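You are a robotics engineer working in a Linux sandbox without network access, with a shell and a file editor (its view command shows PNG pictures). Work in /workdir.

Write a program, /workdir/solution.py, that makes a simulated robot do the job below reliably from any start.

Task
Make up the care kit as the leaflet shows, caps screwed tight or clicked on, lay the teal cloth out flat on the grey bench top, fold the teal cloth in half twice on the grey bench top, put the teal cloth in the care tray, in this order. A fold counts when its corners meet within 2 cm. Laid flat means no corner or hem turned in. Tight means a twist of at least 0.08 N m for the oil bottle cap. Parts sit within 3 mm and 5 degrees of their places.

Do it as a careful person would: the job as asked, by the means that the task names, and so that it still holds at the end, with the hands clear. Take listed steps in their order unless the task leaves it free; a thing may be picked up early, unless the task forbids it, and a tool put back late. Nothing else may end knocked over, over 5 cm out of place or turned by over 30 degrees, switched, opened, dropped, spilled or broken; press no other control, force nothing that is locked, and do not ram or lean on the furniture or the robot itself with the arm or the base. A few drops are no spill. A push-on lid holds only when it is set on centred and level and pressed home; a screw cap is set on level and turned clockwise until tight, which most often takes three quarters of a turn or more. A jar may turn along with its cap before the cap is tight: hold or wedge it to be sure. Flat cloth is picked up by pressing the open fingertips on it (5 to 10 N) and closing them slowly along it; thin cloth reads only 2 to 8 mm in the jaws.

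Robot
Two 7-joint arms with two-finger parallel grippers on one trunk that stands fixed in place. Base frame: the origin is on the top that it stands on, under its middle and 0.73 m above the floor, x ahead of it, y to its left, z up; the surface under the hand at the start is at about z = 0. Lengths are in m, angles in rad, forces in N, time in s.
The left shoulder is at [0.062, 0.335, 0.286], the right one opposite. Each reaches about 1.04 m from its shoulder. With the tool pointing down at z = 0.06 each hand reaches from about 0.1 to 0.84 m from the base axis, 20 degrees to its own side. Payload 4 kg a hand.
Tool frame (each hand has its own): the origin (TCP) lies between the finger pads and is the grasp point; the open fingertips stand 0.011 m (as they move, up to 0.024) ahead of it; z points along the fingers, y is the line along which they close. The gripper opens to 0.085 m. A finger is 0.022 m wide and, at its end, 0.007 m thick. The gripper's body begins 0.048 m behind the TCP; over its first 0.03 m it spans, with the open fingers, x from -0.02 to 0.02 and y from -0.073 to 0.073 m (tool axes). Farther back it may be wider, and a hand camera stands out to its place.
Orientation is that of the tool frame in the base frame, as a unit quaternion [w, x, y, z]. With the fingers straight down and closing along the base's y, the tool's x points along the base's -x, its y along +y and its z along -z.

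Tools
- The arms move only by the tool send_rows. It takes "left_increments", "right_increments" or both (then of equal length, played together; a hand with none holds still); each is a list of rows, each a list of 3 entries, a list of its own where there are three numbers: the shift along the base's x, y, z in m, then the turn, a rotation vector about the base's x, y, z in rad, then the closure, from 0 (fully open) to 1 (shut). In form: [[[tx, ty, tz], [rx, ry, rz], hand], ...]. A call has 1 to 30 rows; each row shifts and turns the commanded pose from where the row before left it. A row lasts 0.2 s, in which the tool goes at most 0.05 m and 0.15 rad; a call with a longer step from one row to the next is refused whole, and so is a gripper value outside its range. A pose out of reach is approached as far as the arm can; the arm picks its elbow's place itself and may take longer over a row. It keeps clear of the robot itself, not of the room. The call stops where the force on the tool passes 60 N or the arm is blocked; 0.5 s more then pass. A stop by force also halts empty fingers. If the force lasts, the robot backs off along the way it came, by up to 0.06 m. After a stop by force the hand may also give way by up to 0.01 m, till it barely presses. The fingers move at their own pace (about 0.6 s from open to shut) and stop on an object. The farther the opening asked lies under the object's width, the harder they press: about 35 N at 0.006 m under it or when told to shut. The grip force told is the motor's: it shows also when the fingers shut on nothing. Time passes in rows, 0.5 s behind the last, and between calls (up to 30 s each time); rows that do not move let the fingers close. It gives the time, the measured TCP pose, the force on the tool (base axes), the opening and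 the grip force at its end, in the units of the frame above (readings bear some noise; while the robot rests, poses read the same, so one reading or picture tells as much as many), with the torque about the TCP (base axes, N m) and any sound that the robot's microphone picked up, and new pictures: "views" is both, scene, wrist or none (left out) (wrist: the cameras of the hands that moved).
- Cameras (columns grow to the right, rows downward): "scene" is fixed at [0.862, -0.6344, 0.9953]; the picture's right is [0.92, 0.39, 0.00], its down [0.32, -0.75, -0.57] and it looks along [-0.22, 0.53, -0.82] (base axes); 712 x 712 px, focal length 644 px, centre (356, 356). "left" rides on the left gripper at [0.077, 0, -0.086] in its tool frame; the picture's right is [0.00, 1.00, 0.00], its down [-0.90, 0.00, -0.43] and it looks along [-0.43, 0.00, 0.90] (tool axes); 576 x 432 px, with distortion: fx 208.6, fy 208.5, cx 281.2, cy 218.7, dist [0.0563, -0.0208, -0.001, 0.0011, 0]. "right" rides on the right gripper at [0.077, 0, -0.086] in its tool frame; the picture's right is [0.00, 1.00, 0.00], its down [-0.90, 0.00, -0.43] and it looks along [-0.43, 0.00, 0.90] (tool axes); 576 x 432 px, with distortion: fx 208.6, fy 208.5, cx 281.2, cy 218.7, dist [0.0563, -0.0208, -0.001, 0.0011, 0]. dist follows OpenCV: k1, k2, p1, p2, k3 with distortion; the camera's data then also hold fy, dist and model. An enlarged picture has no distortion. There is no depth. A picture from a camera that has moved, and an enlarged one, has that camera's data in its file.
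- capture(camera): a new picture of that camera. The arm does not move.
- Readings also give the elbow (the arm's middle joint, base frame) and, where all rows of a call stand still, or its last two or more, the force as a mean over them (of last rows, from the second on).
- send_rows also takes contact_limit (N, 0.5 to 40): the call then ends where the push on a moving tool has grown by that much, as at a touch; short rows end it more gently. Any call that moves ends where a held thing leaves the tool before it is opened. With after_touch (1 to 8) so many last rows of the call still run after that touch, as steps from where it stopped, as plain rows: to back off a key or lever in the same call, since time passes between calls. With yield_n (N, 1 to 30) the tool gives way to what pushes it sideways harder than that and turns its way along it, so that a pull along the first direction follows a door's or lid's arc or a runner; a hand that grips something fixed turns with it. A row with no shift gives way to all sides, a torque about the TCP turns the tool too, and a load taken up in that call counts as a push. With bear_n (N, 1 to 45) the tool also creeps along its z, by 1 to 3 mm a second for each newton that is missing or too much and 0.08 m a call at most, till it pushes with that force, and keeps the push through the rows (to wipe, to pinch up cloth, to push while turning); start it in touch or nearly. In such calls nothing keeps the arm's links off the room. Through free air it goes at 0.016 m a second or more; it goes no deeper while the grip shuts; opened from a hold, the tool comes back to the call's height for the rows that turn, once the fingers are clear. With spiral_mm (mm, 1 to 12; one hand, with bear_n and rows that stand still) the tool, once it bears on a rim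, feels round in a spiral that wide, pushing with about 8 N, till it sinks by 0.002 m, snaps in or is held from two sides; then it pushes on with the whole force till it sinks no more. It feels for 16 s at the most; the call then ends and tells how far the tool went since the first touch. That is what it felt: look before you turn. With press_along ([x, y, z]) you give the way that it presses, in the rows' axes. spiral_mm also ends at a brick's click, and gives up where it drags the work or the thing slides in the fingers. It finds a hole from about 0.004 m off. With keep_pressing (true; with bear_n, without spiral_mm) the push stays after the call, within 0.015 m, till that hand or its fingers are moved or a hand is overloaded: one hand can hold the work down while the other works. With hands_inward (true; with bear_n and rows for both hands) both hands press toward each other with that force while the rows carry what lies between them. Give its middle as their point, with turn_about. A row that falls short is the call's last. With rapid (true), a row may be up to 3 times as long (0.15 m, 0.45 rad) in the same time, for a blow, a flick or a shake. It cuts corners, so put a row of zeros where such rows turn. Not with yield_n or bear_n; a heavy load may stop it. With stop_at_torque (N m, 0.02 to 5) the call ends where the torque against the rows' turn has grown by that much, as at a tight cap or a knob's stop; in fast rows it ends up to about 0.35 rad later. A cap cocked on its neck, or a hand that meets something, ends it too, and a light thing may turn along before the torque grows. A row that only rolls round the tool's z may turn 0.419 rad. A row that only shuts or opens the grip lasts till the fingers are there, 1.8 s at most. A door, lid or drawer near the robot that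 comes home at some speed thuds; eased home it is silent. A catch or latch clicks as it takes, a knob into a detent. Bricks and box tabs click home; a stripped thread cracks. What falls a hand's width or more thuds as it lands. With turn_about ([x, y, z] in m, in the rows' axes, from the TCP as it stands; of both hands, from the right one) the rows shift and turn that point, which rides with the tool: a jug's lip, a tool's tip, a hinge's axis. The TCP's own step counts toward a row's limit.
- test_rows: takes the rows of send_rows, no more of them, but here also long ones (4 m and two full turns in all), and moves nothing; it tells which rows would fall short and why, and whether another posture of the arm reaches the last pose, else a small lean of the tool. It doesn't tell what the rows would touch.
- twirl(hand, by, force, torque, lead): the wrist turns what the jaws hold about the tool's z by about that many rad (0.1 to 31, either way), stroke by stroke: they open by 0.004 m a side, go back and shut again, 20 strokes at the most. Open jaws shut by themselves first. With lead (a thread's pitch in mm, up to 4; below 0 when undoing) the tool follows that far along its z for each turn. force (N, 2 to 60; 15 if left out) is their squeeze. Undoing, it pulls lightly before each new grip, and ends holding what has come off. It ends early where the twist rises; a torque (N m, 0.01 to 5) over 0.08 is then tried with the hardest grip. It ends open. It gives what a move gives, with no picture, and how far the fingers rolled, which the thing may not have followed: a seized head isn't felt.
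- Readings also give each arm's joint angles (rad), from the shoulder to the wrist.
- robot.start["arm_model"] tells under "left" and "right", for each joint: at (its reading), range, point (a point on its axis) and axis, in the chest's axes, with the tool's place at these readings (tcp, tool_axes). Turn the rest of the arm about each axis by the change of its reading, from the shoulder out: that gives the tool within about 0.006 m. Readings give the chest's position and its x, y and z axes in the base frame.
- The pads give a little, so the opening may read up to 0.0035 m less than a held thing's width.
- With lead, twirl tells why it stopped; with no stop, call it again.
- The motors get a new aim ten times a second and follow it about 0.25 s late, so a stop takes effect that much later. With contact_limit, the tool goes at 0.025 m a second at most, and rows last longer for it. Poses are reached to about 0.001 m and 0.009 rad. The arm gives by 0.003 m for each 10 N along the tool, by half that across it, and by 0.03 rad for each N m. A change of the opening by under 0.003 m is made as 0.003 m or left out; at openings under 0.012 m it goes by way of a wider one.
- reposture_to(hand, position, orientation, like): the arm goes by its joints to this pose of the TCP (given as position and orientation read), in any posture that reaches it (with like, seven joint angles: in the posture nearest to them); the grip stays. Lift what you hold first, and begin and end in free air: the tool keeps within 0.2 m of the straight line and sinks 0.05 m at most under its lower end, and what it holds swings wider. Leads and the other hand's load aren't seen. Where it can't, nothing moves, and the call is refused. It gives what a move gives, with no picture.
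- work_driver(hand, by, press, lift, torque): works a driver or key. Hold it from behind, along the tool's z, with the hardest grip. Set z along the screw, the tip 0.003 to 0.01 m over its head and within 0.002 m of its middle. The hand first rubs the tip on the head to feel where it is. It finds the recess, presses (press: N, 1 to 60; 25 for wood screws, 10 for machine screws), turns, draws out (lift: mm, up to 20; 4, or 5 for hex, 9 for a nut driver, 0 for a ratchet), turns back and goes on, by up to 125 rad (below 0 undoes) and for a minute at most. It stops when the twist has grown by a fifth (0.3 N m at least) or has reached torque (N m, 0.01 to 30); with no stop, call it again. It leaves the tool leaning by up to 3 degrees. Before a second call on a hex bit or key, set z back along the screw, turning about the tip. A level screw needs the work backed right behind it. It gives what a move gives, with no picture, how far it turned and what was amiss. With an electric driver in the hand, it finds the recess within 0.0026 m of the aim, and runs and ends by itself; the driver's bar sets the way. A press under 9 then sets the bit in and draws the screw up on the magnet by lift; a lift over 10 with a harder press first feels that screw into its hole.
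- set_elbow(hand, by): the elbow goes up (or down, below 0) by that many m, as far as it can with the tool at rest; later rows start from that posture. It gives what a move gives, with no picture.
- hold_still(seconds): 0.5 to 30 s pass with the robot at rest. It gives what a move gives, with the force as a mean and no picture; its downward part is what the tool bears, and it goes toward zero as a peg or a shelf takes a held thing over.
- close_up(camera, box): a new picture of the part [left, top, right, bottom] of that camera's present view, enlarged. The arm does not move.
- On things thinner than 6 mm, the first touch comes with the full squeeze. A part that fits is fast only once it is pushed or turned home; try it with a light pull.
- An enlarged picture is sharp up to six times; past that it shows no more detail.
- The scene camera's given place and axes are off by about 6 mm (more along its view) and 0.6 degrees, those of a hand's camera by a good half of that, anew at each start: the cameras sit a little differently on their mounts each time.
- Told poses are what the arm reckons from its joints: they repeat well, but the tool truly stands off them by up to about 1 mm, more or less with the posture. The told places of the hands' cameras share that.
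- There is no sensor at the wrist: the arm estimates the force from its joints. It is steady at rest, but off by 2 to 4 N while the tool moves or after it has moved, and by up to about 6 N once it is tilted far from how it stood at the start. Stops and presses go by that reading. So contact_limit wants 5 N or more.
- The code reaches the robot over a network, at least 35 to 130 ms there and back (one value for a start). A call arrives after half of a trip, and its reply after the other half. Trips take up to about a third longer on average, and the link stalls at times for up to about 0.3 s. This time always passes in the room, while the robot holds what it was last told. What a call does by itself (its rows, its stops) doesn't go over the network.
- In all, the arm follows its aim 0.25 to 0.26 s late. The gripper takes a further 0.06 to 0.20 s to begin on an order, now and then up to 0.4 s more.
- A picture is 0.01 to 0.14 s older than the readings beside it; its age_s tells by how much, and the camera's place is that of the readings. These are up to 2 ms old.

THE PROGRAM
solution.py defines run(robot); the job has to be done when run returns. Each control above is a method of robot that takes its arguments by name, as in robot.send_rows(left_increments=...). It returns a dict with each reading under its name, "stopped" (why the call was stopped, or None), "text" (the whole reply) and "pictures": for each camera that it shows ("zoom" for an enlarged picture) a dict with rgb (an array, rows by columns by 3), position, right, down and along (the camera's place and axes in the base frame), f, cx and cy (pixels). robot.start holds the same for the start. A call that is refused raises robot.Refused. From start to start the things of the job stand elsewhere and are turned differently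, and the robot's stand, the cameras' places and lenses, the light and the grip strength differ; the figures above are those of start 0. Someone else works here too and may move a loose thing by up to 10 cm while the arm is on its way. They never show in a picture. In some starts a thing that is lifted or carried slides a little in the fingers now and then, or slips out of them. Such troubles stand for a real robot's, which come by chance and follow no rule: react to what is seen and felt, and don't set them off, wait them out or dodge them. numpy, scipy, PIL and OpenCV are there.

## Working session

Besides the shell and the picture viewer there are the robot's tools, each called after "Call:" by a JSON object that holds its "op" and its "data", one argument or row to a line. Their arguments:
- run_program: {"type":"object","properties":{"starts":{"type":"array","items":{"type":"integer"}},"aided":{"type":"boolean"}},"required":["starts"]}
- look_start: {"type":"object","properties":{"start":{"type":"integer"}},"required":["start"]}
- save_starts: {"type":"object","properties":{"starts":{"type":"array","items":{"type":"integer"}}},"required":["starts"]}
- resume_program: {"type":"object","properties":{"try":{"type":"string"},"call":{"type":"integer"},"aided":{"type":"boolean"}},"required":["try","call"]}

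Start 0 reads:
clock: 0.0
left_position: [0.4754, 0.432, 0.3127]
left_orientation: [0.001, 0.0, 1.0, 0.0]
left_contact_force: [0.0, 0.0, 0.0]
left_moment: [0.0, 0.0, 0.0]
left_finger_gap: 0.0853
left_grip_force: 0.1
left_joint angles: [0.414, 0.375, 0.953, 1.518, -0.307, 1.405, -2.585]
left_elbow: [0.209, 0.2737, 0.676]
right_position: [0.3766, 0.0022, 0.2572]
right_orientation: [0.0, -0.001, 1.0, -0.001]
right_contact_force: [0.0, 0.0, 0.0]
right_moment: [0.0, 0.0, 0.0]
right_finger_gap: 0.0853
right_grip_force: 0.0
right_joint angles: [0.787, 0.4, -0.028, 1.518, 0.012, 1.223, 2.327]
right_elbow: [0.1791, -0.2179, 0.6739]
chest position: [0.0001, -0.0001, 0.2857]
chest axes: [[1.0, 0.0004, 0.0], [-0.0004, 1.0, 0.0], [0.0, 0.0, 1.0]]
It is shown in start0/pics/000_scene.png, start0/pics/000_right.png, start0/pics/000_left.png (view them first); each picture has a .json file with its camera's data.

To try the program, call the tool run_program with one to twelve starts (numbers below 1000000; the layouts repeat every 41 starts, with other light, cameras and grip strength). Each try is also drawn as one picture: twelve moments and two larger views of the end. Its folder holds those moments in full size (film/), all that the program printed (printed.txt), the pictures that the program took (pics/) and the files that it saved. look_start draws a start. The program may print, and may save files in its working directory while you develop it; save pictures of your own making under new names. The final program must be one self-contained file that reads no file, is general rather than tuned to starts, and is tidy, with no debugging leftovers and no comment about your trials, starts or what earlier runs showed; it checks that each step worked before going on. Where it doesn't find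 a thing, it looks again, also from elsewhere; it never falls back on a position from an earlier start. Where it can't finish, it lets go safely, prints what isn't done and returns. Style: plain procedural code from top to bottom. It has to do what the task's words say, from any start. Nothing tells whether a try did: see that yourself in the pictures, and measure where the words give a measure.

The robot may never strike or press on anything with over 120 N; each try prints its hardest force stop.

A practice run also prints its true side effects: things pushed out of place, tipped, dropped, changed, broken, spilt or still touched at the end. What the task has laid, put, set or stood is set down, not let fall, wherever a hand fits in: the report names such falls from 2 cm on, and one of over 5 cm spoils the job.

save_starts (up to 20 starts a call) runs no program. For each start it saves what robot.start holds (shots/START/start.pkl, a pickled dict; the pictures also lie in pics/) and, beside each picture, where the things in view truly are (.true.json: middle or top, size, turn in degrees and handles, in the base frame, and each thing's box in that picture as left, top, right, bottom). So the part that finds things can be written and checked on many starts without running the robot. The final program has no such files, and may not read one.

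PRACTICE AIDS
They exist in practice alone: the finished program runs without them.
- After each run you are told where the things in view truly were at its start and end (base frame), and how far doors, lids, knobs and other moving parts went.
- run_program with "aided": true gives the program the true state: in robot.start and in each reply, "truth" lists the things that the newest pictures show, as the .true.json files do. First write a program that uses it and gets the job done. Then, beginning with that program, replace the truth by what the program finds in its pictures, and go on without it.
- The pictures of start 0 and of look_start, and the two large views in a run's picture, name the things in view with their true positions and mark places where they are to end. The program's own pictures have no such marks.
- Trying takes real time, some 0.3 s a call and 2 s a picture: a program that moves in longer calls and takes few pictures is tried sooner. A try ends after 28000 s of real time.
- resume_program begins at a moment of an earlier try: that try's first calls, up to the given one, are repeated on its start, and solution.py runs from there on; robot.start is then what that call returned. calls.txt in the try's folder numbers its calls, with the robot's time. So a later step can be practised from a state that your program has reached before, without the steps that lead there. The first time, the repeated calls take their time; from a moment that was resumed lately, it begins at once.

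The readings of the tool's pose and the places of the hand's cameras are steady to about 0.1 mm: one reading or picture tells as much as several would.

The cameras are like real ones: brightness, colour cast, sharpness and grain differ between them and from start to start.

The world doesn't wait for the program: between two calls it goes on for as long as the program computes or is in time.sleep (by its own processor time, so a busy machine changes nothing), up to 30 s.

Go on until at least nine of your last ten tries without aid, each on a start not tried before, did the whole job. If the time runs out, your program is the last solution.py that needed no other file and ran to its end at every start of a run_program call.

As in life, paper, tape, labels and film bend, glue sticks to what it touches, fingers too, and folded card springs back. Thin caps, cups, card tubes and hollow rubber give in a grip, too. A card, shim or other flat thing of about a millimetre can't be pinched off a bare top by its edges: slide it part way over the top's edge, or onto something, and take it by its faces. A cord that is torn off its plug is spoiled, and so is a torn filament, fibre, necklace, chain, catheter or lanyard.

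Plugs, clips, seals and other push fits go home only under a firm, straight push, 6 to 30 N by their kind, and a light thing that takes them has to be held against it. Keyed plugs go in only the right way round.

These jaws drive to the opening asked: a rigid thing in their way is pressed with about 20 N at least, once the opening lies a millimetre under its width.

```bash
cd /workdir; ls -laR . | head -50; cat start0/pics/*.json; nproc; free -g; python3 -c "import numpy, scipy, cv2, PIL; print(numpy.__version__, scipy.__version__, cv2.__version__, PIL.__version__)"; pip list 2>/dev/null
```

```text
.:
total 16
drwxr-xr-x  4 agent agent 4096 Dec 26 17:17 .
drwxr-xr-x 22 root  root  4096 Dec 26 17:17 ..
drwxr-xr-x  2 agent agent 4096 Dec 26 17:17 pics
drwxr-xr-x  3 agent agent 4096 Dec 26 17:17 start0

./pics:
total 8
drwxr-xr-x 2 agent agent 4096 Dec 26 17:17 .
drwxr-xr-x 4 agent agent 4096 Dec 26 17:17 ..

./start0:
total 12
drwxr-xr-x 3 agent agent 4096 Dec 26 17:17 .
drwxr-xr-x 4 agent agent 4096 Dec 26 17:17 ..
drwxr-xr-x 2 agent agent 4096 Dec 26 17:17 pics

./start0/pics:
total 1352
drwxr-xr-x 2 agent agent   4096 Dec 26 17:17 .
drwxr-xr-x 3 agent agent   4096 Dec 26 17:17 ..
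-rw-r--r-- 1 agent agent    273 Jan  1  1970 000_left.json
-rw-r--r-- 1 agent agent 387363 Jan  1  1970 000_left.png
-rw-r--r-- 1 agent agent    272 Jan  1  1970 000_right.json
-rw-r--r-- 1 agent agent 336821 Jan  1  1970 000_right.png
-rw-r--r-- 1 agent agent    195 Jan  1  1970 000_scene.json
-rw-r--r-- 1 agent agent 634252 Jan  1  1970 000_scene.png
{"position": [0.3978, 0.4313, 0.3995], "right": [-0.0014, 1.0, 0.0026], "down": [0.9022, 0.0002, 0.4313], "along": [0.4313, 0.0029, -0.9022], "f": 208.6, "cx": 281.2, "cy": 218.7, "fy": 208.5, "dist": [0.0563, -0.0208, -0.001, 0.0011, 0], "model": "radial", "age_s": 0.096}{"position": [0.2997, 0.0019, 0.343], "right": [-0.0028, 1.0, 0.0009], "down": [0.9025, 0.0022, 0.4308], "along": [0.4308, 0.0021, -0.9025], "f": 208.6, "cx": 281.2, "cy": 218.7, "fy": 208.5, "dist": [0.0563, -0.0208, -0.001, 0.0011, 0], "model": "radial", "age_s": 0.105}{"position": [0.862, -0.6344, 0.9953], "right": [0.9205, 0.3908, 0.0], "down": [0.3203, -0.7544, -0.573], "along": [-0.224, 0.5274, -0.8196], "f": 643.5, "cx": 356.0, "cy": 356.0, "age_s": 0.095}2
               total        used        free      shared  buff/cache   available
Mem:               3           0           3           0           0           3
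Swap:              0           0           0
2.3.5 1.16.1 4.12.0 12.3.0
```

View /workdir/start0/pics/000_scene.png

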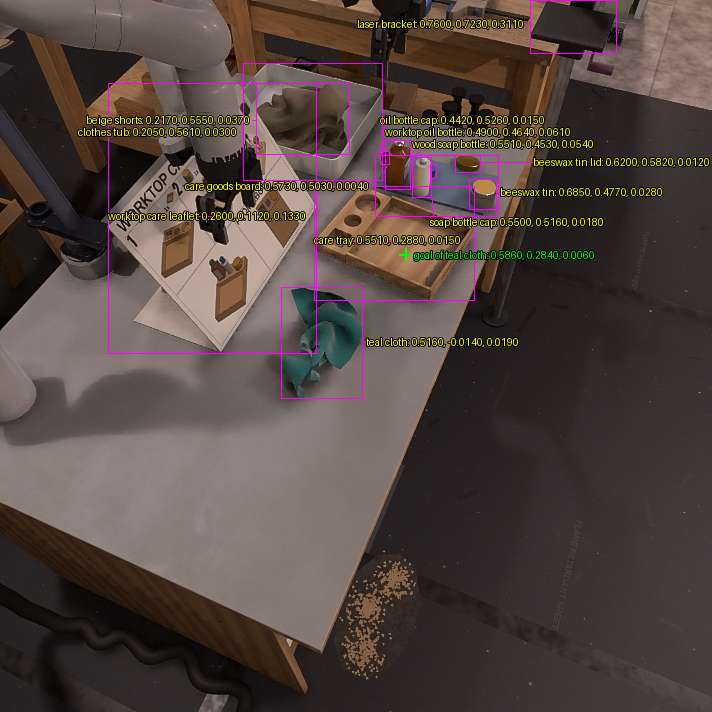

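View /workdir/start0/pics/000_right.png

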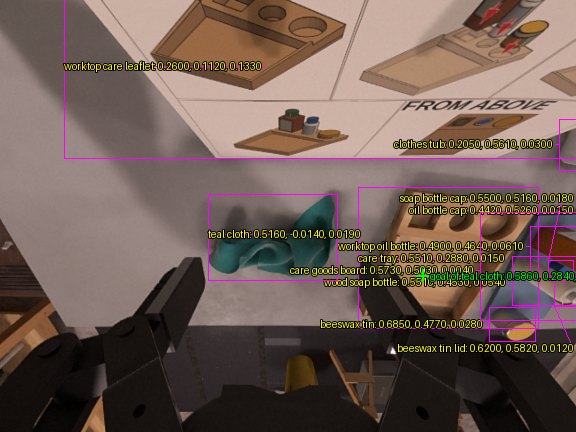

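View /workdir/start0/pics/000_left.png

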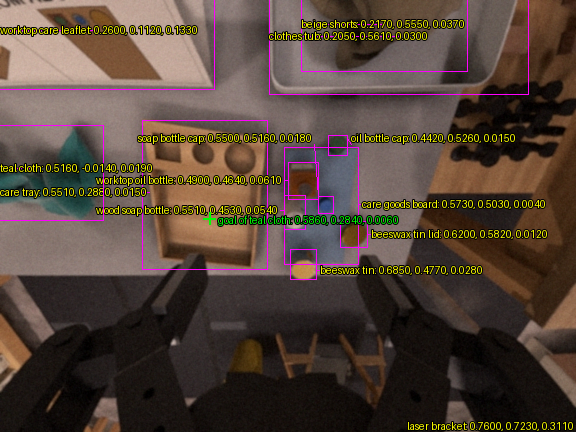

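Call:
{"op": "save_starts", "data": {
  "starts": [0,1,2,3,4,5,6,7,8,9,10,11,12,13,14,15,16,17,18,19]
}}

```text
shots/0: start.pkl, pics/000_scene.true.json, pics/000_right.true.json, pics/000_left.true.json
shots/1: start.pkl, pics/000_scene.true.json, pics/000_right.true.json, pics/000_left.true.json
shots/2: start.pkl, pics/000_scene.true.json, pics/000_right.true.json, pics/000_left.true.json
shots/3: start.pkl, pics/000_scene.true.json, pics/000_right.true.json, pics/000_left.true.json
shots/4: start.pkl, pics/000_scene.true.json, pics/000_right.true.json, pics/000_left.true.json
shots/5: start.pkl, pics/000_scene.true.json, pics/000_right.true.json, pics/000_left.true.json
shots/6: start.pkl, pics/000_scene.true.json, pics/000_right.true.json, pics/000_left.true.json
shots/7: start.pkl, pics/000_scene.true.json, pics/000_right.true.json, pics/000_left.true.json
shots/8: start.pkl, pics/000_scene.true.json, pics/000_right.true.json, pics/000_left.true.json
shots/9: start.pkl, pics/000_scene.true.json, pics/000_right.true.json, pics/000_left.true.json
shots/10: start.pkl, pics/000_scene.true.json, pics/000_right.true.json, pics/000_left.true.json
shots/11: start.pkl, pics/000_scene.true.json, pics/000_right.true.json, pics/000_left.true.json
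shots/12: start.pkl, pics/000_scene.true.json, pics/000_right.true.json, pics/000_left.true.json
shots/13: start.pkl, pics/000_scene.true.json, pics/000_right.true.json, pics/000_left.true.json
shots/14: start.pkl, pics/000_scene.true.json, pics/000_right.true.json, pics/000_left.true.json
shots/15: start.pkl, pics/000_scene.true.json, pics/000_right.true.json, pics/000_left.true.json
shots/16: start.pkl, pics/000_scene.true.json, pics/000_right.true.json, pics/000_left.true.json
shots/17: start.pkl, pics/000_scene.true.json, pics/000_right.true.json, pics/000_left.true.json
shots/18: start.pkl, pics/000_scene.true.json, pics/000_right.true.json, pics/000_left.true.json
shots/19: start.pkl, pics/000_scene.true.json, pics/000_right.true.json, pics/000_left.true.json
```

```bash
cd /workdir; ls -R shots/0; cat shots/0/pics/000_scene.true.json; echo; python3 -c "
import pickle
s=pickle.load(open('shots/0/start.pkl','rb'))
for k,v in s.items():
    if k=='pictures':
        for c,p in v.items(): print(c,{a:(b if a!='rgb' else b.shape) for a,b in p.items()})
    else: print(k,':',v)
"
```

```text
shots/0:
pics
start.pkl

shots/0/pics:
000_left.json
000_left.png
000_left.true.json
000_right.json
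000_right.png
000_right.true.json
000_scene.json
000_scene.png
000_scene.true.json
{"time_s": 0.0, "things": [{"name": "care tray", "centre": [0.551, 0.288, 0.015], "size": [0.198, 0.27, 0.03], "yaw": 82.0, "tilt": 0, "foot_top_z": [0.0, 0.03], "box": [314, 186, 474, 300]}, {"name": "beeswax tin", "centre": [0.685, 0.477, 0.028], "size": [0.054, 0.054, 0.04], "yaw": -174.0, "tilt": 0, "foot_top_z": [0.008, 0.048], "box": [469, 179, 496, 209]}, {"name": "wood soap bottle", "centre": [0.551, 0.453, 0.054], "size": [0.036, 0.036, 0.092], "yaw": 161.0, "tilt": 0, "foot_top_z": [0.008, 0.1], "box": [412, 157, 431, 197]}, {"name": "worktop oil bottle", "centre": [0.49, 0.464, 0.061], "size": [0.042, 0.042, 0.105], "yaw": 92.0, "tilt": 0, "foot_top_z": [0.008, 0.113], "box": [385, 140, 410, 189]}, {"name": "oil bottle cap", "centre": [0.442, 0.526, 0.015], "size": [0.029, 0.029, 0.017], "yaw": -42.0, "tilt": 30, "foot_top_z": [-0.003, 0.032], "box": [380, 151, 389, 164]}, {"name": "soap bottle cap", "centre": [0.55, 0.516, 0.018], "size": [0.026, 0.026, 0.019], "yaw": 160.0, "tilt": 0, "foot_top_z": [0.008, 0.027], "box": [430, 164, 436, 178]}, {"name": "beeswax tin lid", "centre": [0.62, 0.582, 0.012], "size": [0.055, 0.055, 0.013], "yaw": 62.0, "tilt": 12, "foot_top_z": [-0.002, 0.026], "box": [455, 155, 480, 172]}, {"name": "teal cloth", "centre": [0.516, -0.014, 0.019], "corners": [[0.412, 0.083, 0.011], [0.532, -0.131, 0.01], [0.54, -0.124, 0.001], [0.549, 0.08, 0.024]], "top_z": 0.058, "own_corners": [[0.54, -0.124, 0.001], [0.534, -0.014, 0.001], [0.412, 0.083, 0.011], [0.575, -0.045, 0.001]], "lies_open": 0.24, "box": [281, 287, 362, 398]}, {"name": "grey bench top", "top": [0.34, 0.113, 0.0], "size": [1.185, 0.78], "yaw": 90.0}, {"name": "care tray", "top": [0.586, 0.284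, 0.006], "size": [0.186, 0.188], "yaw": 82.0}, {"name": "worktop care leaflet", "centre": [0.26, 0.112, 0.133], "size": [0.42, 0.193, 0.265], "yaw": 90.0, "tilt": 0, "foot_top_z": [0.0, 0.265], "box": [108, 83, 316, 353]}, {"name": "care goods board", "centre": [0.573, 0.503, 0.004], "size": [0.13, 0.25, 0.008], "yaw": 92.0, "tilt": 0, "foot_top_z": [0.0, 0.008], "box": [375, 155, 498, 216]}, {"name": "beige shorts", "centre": [0.217, 0.555, 0.037], "corners": [[0.08, 0.606, 0.01], [0.156, 0.434, 0.013], [0.336, 0.518, 0.005], [0.192, 0.688, 0.005]], "top_z": 0.126, "own_corners": [[0.226, 0.606, 0.005], [0.107, 0.599, 0.005], [0.094, 0.49, 0.009], [0.244, 0.465, 0.007]], "lies_open": 0.19, "neck": [0.139, 0.536, 0.005], "box": [256, 83, 349, 154]}, {"name": "laser bracket", "centre": [0.76, 0.723, 0.311], "moves": "slides", "axis": [0.0, 0.0, 1.0], "now": -0.0, "shut_open": [0.0, 0.16], "box": [530, 0, 616, 53]}, {"name": "clothes tub", "centre": [0.205, 0.561, 0.03], "size": [0.32, 0.29, 0.06], "yaw": -180.0, "tilt": 0, "foot_top_z": [0.0, 0.06], "box": [243, 63, 382, 180]}]}
stopped : None
text : clock: 0.0
left_position: [0.4754, 0.432, 0.3127]
left_orientation: [0.001, 0.0, 1.0, 0.0]
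left_contact_force: [0.0, 0.0, 0.0]
left_moment: [0.0, 0.0, 0.0]
left_finger_gap: 0.0853
left_grip_force: 0.1
left_joint angles: [0.414, 0.375, 0.953, 1.518, -0.307, 1.405, -2.585]
left_elbow: [0.209, 0.2737, 0.676]
right_position: [0.3766, 0.0022, 0.2572]
right_orientation: [0.0, -0.001, 1.0, -0.001]
right_contact_force: [0.0, 0.0, 0.0]
right_moment: [0.0, 0.0, 0.0]
right_finger_gap: 0.0853
right_grip_force: 0.0
right_joint angles: [0.787, 0.4, -0.028, 1.518, 0.012, 1.223, 2.327]
right_elbow: [0.1791, -0.2179, 0.6739]
chest position: [0.0001, -0.0001, 0.2857]
chest axes: [[1.0, 0.0004, 0.0], [-0.0004, 1.0, 0.0], [0.0, 0.0, 1.0]]
clock : 0.0
left_position : [0.4754, 0.432, 0.3127]
left_orientation : [0.001, 0.0, 1.0, 0.0]
left_contact_force : [0.0, 0.0, 0.0]
left_moment : [0.0, 0.0, 0.0]
left_finger_gap : 0.0853
left_grip_force : 0.1
left_joint angles : [0.414, 0.375, 0.953, 1.518, -0.307, 1.405, -2.585]
left_elbow : [0.209, 0.2737, 0.676]
right_position : [0.3766, 0.0022, 0.2572]
right_orientation : [0.0, -0.001, 1.0, -0.001]
right_contact_force : [0.0, 0.0, 0.0]
right_moment : [0.0, 0.0, 0.0]
right_finger_gap : 0.0853
right_grip_force : 0.0
right_joint angles : [0.787, 0.4, -0.028, 1.518, 0.012, 1.223, 2.327]
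right_elbow : [0.1791, -0.2179, 0.6739]
chest position : [0.0001, -0.0001, 0.2857]
chest axes : [[1.0, 0.0004, 0.0], [-0.0004, 1.0, 0.0], [0.0, 0.0, 1.0]]
scene {'position': array([ 0.862 , -0.6344,  0.9953]), 'right': array([0.9205, 0.3908, 0.    ]), 'down': array([ 0.3203, -0.7544, -0.573 ]), 'along': array([-0.224 ,  0.5274, -0.8196]), 'f': 643.5, 'cx': 356.0, 'cy': 356.0, 'age_s': 0.095, 'rgb': (712, 712, 3)}
right {'position': array([0.2997, 0.0019, 0.343 ]), 'right': array([-2.8e-03,  1.0e+00,  9.0e-04]), 'down': array([0.9025, 0.0022, 0.4308]), 'along': array([ 0.4308,  0.0021, -0.9025]), 'f': 208.6, 'cx': 281.2, 'cy': 218.7, 'fy': 208.5, 'dist': array([ 0.0563, -0.0208, -0.001 ,  0.0011,  0.    ]), 'model': 'radial', 'age_s': 0.105, 'rgb': (432, 576, 3)}
left {'position': array([0.3978, 0.4313, 0.3995]), 'right': array([-0.0014,  1.    ,  0.0026]), 'down': array([9.022e-01, 2.000e-04, 4.313e-01]), 'along': array([ 0.4313,  0.0029, -0.9022]), 'f': 208.6, 'cx': 281.2, 'cy': 218.7, 'fy': 208.5, 'dist': array([ 0.0563, -0.0208, -0.001 ,  0.0011,  0.    ]), 'model': 'radial', 'age_s': 0.096, 'rgb': (432, 576, 3)}
arm_model : {'left': {'at': [0.41382, 0.37455, 0.95278, 1.51879, -0.30718, 1.40551, -2.58518], 'range': [[-3.05433, 3.05433], [-2.19911, 2.19911], [-3.05433, 3.05433], [0.03491, 2.53073], [-3.05433, 3.05433], [-2.04204, 2.04204], [-3.05433, 3.05433]], 'point': [[0.06, 0.33, -0.1283], [0.0622, 0.3349, 0.0], [0.1352, 0.3098, 0.1958], [0.2086, 0.2735, 0.3897], [0.3862, 0.3768, 0.3538], [0.475, 0.4318, 0.3364], [0.4753, 0.4318, 0.169]], 'axis': [[0.0, 0.0, -1.0], [0.4022, 0.9156, 0.0], [0.335, -0.1472, 0.9306], [-0.4615, 0.8355, 0.2983], [0.8378, 0.521, -0.1634], [-0.5281, 0.8492, -0.0001], [0.001, 0.0006, -1.0]], 'slides': [False, False, False, False, False, False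, False], 'tcp': [0.4754, 0.4319, 0.0269], 'tool_axes': [[-1.0, 0.0001, -0.001], [0.0001, 1.0, 0.0006], [0.001, 0.0006, -1.0]]}, 'right': {'at': [0.78802, 0.39898, -0.02723, 1.51879, 0.01222, 1.22435, 2.32583], 'range': [[-3.05433, 3.05433], [-2.19911, 2.19911], [-3.05433, 3.05433], [0.03491, 2.53073], [-3.05433, 3.05433], [-2.04204, 2.04204], [-3.05433, 3.05433]], 'point': [[0.06, -0.33, -0.1283], [0.0638, -0.3338, 0.0], [0.126, -0.2803, 0.1939], [0.179, -0.218, 0.3878], [0.3085, -0.0707, 0.317], [0.3766, 0.002, 0.281], [0.3766, 0.002, 0.1136]], 'axis': [[0.0, 0.0, 1.0], [-0.7089, 0.7053, 0.0], [-0.274, -0.2755, -0.9214], [-0.7264, 0.6872, 0.0106], [-0.6437, -0.6856, 0.3399], [-0.7293, 0.6842, -0.001], [-0.0005, 0.0009, 1.0]], 'slides': [False, False, False, False, False, False, False], 'tcp': [0.3766, 0.0019, -0.0285], 'tool_axes': [[-1.0, -0.0014, -0.0005], [-0.0014, 1.0, -0.0009], [0.0005, -0.0009, -1.0]]}}
```

Call:
{"op": "save_starts", "data": {
  "starts": [20,21,22,23,24,25,26,27,28,29]
}}

```text
shots/20: start.pkl, pics/000_scene.true.json, pics/000_right.true.json, pics/000_left.true.json
shots/21: start.pkl, pics/000_scene.true.json, pics/000_right.true.json, pics/000_left.true.json
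shots/22: start.pkl, pics/000_scene.true.json, pics/000_right.true.json, pics/000_left.true.json
shots/23: start.pkl, pics/000_scene.true.json, pics/000_right.true.json, pics/000_left.true.json
shots/24: start.pkl, pics/000_scene.true.json, pics/000_right.true.json, pics/000_left.true.json
shots/25: start.pkl, pics/000_scene.true.json, pics/000_right.true.json, pics/000_left.true.json
shots/26: start.pkl, pics/000_scene.true.json, pics/000_right.true.json, pics/000_left.true.json
shots/27: start.pkl, pics/000_scene.true.json, pics/000_right.true.json, pics/000_left.true.json
shots/28: start.pkl, pics/000_scene.true.json, pics/000_right.true.json, pics/000_left.true.json
shots/29: start.pkl, pics/000_scene.true.json, pics/000_right.true.json, pics/000_left.true.json
```

```bash
cd /workdir; mkdir -p tmp; cat > tools.py <<'EOF'
import numpy as np, cv2, json, pickle, glob
from PIL import Image
def montage(ims, cols, out, scale=1.0, labels=None):
    ims=[cv2.resize(i,None,fx=scale,fy=scale,interpolation=cv2.INTER_AREA if scale<1 else cv2.INTER_CUBIC) if scale!=1 else i.copy() for i in ims]
    h=max(i.shape[0] for i in ims); w=max(i.shape[1] for i in ims)
    rows=(len(ims)+cols-1)//cols
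    M=np.zeros((rows*h,cols*w,3),np.uint8)
    for k,i in enumerate(ims):
        i=np.ascontiguousarray(i)
        if labels is not None: cv2.putText(i,str(labels[k]),(4,18),0,0.6,(255,255,0),2)
        M[k//cols*h:k//cols*h+i.shape[0],k%cols*w:k%cols*w+i.shape[1]]=i
    Image.fromarray(M).save(out)
def start(n): return pickle.load(open(f'/workdir/shots/{n}/start.pkl','rb'))
def truth(n):
    d={}
    for c in ('left','right','scene'):
        for t in json.load(open(f'/workdir/shots/{n}/pics/000_{c}.true.json'))['things']:
            nm=t['name']+(' top' if 'top' in t and t['name']=='care tray' else '')
            d[nm]=t
    return d
def rd(p): return np.array(Image.open(p).convert('RGB'))
EOF
python3 -c "
from tools import *
montage([start(n)['pictures']['scene']['rgb'] for n in range(0,12)],4,'tmp/m.png',0.65,list(range(0,12)))
for n in range(30):
    t=truth(n); s=start(n)
    print(n, 'L',s['left_position'],'R',s['right_position'], 'cam',s['pictures']['scene']['position'])
    for k in t:
        v=t[k]
        if k in ('laser bracket',): continue
        if n<4: print('   ',k,v.get('centre',v.get('top')),v.get('size'),v.get('yaw'),v.get('tilt'))
"
```

```text
0 L [0.4754, 0.432, 0.3127] R [0.3766, 0.0022, 0.2572] cam [ 0.862  -0.6344  0.9953]
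    care tray [0.551, 0.288, 0.015] [0.198, 0.27, 0.03] 82.0 0
    beeswax tin [0.685, 0.477, 0.028] [0.054, 0.054, 0.04] -174.0 0
    wood soap bottle [0.551, 0.453, 0.054] [0.036, 0.036, 0.092] 161.0 0
    worktop oil bottle [0.49, 0.464, 0.061] [0.042, 0.042, 0.105] 92.0 0
    oil bottle cap [0.442, 0.526, 0.015] [0.029, 0.029, 0.017] -42.0 30
    soap bottle cap [0.55, 0.516, 0.018] [0.026, 0.026, 0.019] 160.0 0
    beeswax tin lid [0.62, 0.582, 0.012] [0.055, 0.055, 0.013] 62.0 12
    teal cloth [0.516, -0.014, 0.019] None None None
    grey bench top [0.34, 0.113, 0.0] [1.185, 0.78] 90.0 None
    care tray top [0.586, 0.284, 0.006] [0.186, 0.188] 82.0 None
    worktop care leaflet [0.26, 0.112, 0.133] [0.42, 0.193, 0.265] 90.0 0
    care goods board [0.573, 0.503, 0.004] [0.13, 0.25, 0.008] 92.0 0
    beige shorts [0.217, 0.555, 0.037] None None None
    clothes tub [0.205, 0.561, 0.03] [0.32, 0.29, 0.06] -180.0 0
1 L [0.3919, 0.5143, 0.3505] R [0.3764, -0.0022, 0.314] cam [ 0.854  -0.3373  1.1253]
    care tray [0.51, 0.302, 0.015] [0.198, 0.27, 0.03] 3.0 0
    beeswax tin [0.644, 0.518, 0.028] [0.054, 0.054, 0.04] 90.0 0
    wood soap bottle [0.543, 0.498, 0.054] [0.036, 0.036, 0.092] 166.0 0
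    worktop oil bottle [0.402, 0.519, 0.05] [0.042, 0.042, 0.105] -90.0 50
    oil bottle cap [0.49, 0.476, 0.014] [0.029, 0.029, 0.017] 15.0 24
    soap bottle cap [0.587, 0.57, 0.018] [0.026, 0.026, 0.019] -74.0 0
    beeswax tin lid [0.566, 0.67, 0.007] [0.055, 0.055, 0.013] 134.0 0
    teal cloth [0.559, 0.095, 0.02] None None None
    grey bench top [0.34, 0.162, 0.0] [1.185, 0.78] 90.0 None
    care tray top [0.511, 0.267, 0.006] [0.186, 0.188] 3.0 None
    worktop care leaflet [0.26, 0.162, 0.133] [0.42, 0.193, 0.265] 90.0 0
    beige shorts [0.217, 0.605, 0.037] None None None
    care goods board [0.56, 0.55, 0.004] [0.13, 0.25, 0.008] 90.0 0
    clothes tub [0.204, 0.611, 0.03] [0.32, 0.29, 0.06] 180.0 0
2 L [0.4647, 0.5045, 0.2773] R [0.3741, -0.0405, 0.2917] cam [ 1.1922 -1.2357  1.3275]
    care tray [0.533, 0.308, 0.015] [0.198, 0.27, 0.03] 91.0 0
    beeswax tin [0.644, 0.468, 0.028] [0.054, 0.054, 0.04] 90.0 0
    wood soap bottle [0.56, 0.464, 0.054] [0.036, 0.036, 0.092] 90.0 0
    worktop oil bottle [0.492, 0.455, 0.061] [0.042, 0.042, 0.105] 135.0 0
    oil bottle cap [0.495, 0.531, 0.017] [0.029, 0.029, 0.017] 126.0 0
    soap bottle cap [0.502, 0.611, 0.01] [0.026, 0.026, 0.019] 169.0 0
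    beeswax tin lid [0.623, 0.58, 0.012] [0.055, 0.055, 0.013] 44.0 11
    teal cloth [0.571, 0.004, 0.021] None None None
    grey bench top [0.34, 0.112, 0.0] [1.185, 0.78] 90.0 None
    care tray top [0.568, 0.308, 0.006] [0.186, 0.188] 91.0 None
    worktop care leaflet [0.26, 0.112, 0.133] [0.42, 0.193, 0.265] 90.0 0
    care goods board [0.56, 0.5, 0.004] [0.13, 0.25, 0.008] 90.0 0
    beige shorts [0.217, 0.555, 0.037] None None None
    clothes tub [0.205, 0.561, 0.03] [0.32, 0.29, 0.06] 180.0 0
3 L [0.3949, 0.3744, 0.3131] R [0.3755, 0.0023, 0.3198] cam [1.2255 0.9763 0.3494]
    care tray [0.564, 0.303, 0.015] [0.198, 0.27, 0.03] 98.0 0
    beeswax tin [0.694, 0.55, 0.026] [0.054, 0.054, 0.04] -90.0 15
    wood soap bottle [0.56, 0.464, 0.054] [0.036, 0.036, 0.092] 90.0 0
    worktop oil bottle [0.476, 0.464, 0.061] [0.042, 0.042, 0.105] 90.0 0
    oil bottle cap [0.444, 0.518, 0.017] [0.029, 0.029, 0.017] 32.0 0
    soap bottle cap [0.614, 0.62, 0.01] [0.026, 0.026, 0.019] -170.0 0
    beeswax tin lid [0.528, 0.57, 0.013] [0.055, 0.055, 0.013] -32.0 15
    teal cloth [0.506, -0.011, 0.021] None None None
    grey bench top [0.34, 0.113, 0.0] [1.185, 0.78] 90.0 None
    care tray top [0.598, 0.308, 0.006] [0.186, 0.188] 98.0 None
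    worktop care leaflet [0.26, 0.112, 0.133] [0.42, 0.193, 0.265] 90.0 0
    care goods board [0.56, 0.5, 0.004] [0.13, 0.25, 0.008] 90.0 0
    beige shorts [0.217, 0.555, 0.037] None None None
    clothes tub [0.205, 0.561, 0.03] [0.32, 0.29, 0.06] -180.0 0
4 L [0.4372, 0.4503, 0.3449] R [0.3751, 0.0284, 0.2889] cam [ 1.421  -1.0121  0.4671]
5 L [0.4168, 0.3496, 0.292] R [0.3745, -0.0363, 0.3119] cam [ 1.1763 -0.9345  0.9972]
6 L [0.4627, 0.4927, 0.2627] R [0.3753, -0.0239, 0.2784] cam [ 1.0605 -0.8766  1.1817]
7 L [0.4794, 0.5658, 0.2987] R [0.3752, 0.0312, 0.251] cam [ 1.0779 -0.944   1.061 ]
8 L [0.442, 0.4768, 0.2466] R [0.3759, -0.0074, 0.2666] cam [ 1.0946 -0.8887  1.1104]
9 L [0.4069, 0.477, 0.3294] R [0.3761, -0.0123, 0.2777] cam [ 1.2946 -0.7896  1.0677]
10 L [0.4994, 0.4907, 0.326] R [0.3754, 0.0262, 0.2506] cam [ 1.1513 -0.6232  1.2702]
11 L [0.4241, 0.5352, 0.335] R [0.3751, 0.0276, 0.2742] cam [ 1.1762 -1.0785  0.7515]
12 L [0.4317, 0.4536, 0.2793] R [0.3754, -0.0234, 0.3304] cam [ 1.0455 -0.8402  1.175 ]
13 L [0.516, 0.4579, 0.2992] R [0.376, -0.022, 0.2855] cam [ 1.0518 -0.7744  1.2407]
14 L [0.4185, 0.4665, 0.3023] R [0.3751, 0.0299, 0.2448] cam [ 1.3326 -0.822   0.9784]
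15 L [0.4406, 0.4909, 0.2819] R [0.3752, -0.032, 0.3061] cam [ 1.0491 -0.9876  1.0535]
16 L [0.4945, 0.5117, 0.2654] R [0.376, 0.0245, 0.2438] cam [ 1.0288 -1.0718  0.9407]
17 L [0.4664, 0.5258, 0.2838] R [0.3753, 0.0311, 0.3346] cam [ 0.9964 -0.9396  1.1184]
18 L [0.2601, 0.7613, 0.2477] R [0.4569, -0.0523, 0.2413] cam [0.9223 0.8376 0.9756]
19 L [0.4245, 0.4613, 0.2662] R [0.3763, -0.0034, 0.2471] cam [ 1.038  -0.861   1.1983]
20 L [0.4976, 0.4952, 0.251] R [0.3756, 0.0211, 0.2906] cam [0.9241 0.7127 1.0638]
21 L [0.4447, 0.4432, 0.2562] R [0.3751, -0.0278, 0.2994] cam [ 0.8902 -0.6544  1.0247]
22 L [0.3929, 0.427, 0.3225] R [0.3762, 0.0148, 0.2711] cam [ 1.1859 -0.8718  1.0856]
23 L [0.4583, 0.5027, 0.334] R [0.3763, 0.0082, 0.2882] cam [ 1.2878 -0.8204  1.0249]
24 L [0.4159, 0.4688, 0.2643] R [0.3746, -0.0357, 0.3463] cam [ 1.2766 -0.9182  1.042 ]
25 L [0.4575, 0.5974, 0.2679] R [0.3722, 0.0587, 0.3397] cam [ 1.1926 -1.0088  1.5221]
26 L [0.4112, 0.4731, 0.278] R [0.3746, -0.0377, 0.2951] cam [0.9245 0.7921 1.0182]
27 L [0.3949, 0.4362, 0.3239] R [0.3761, 0.0138, 0.2674] cam [ 1.2622 -0.9004  0.9409]
28 L [0.4059, 0.4524, 0.288] R [0.3763, -0.005, 0.2643] cam [ 1.2301 -1.0719  1.4378]
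29 L [0.3978, 0.3708, 0.3398] R [0.3761, -0.0053, 0.3332] cam [ 1.1254 -0.6739  1.2743]
```

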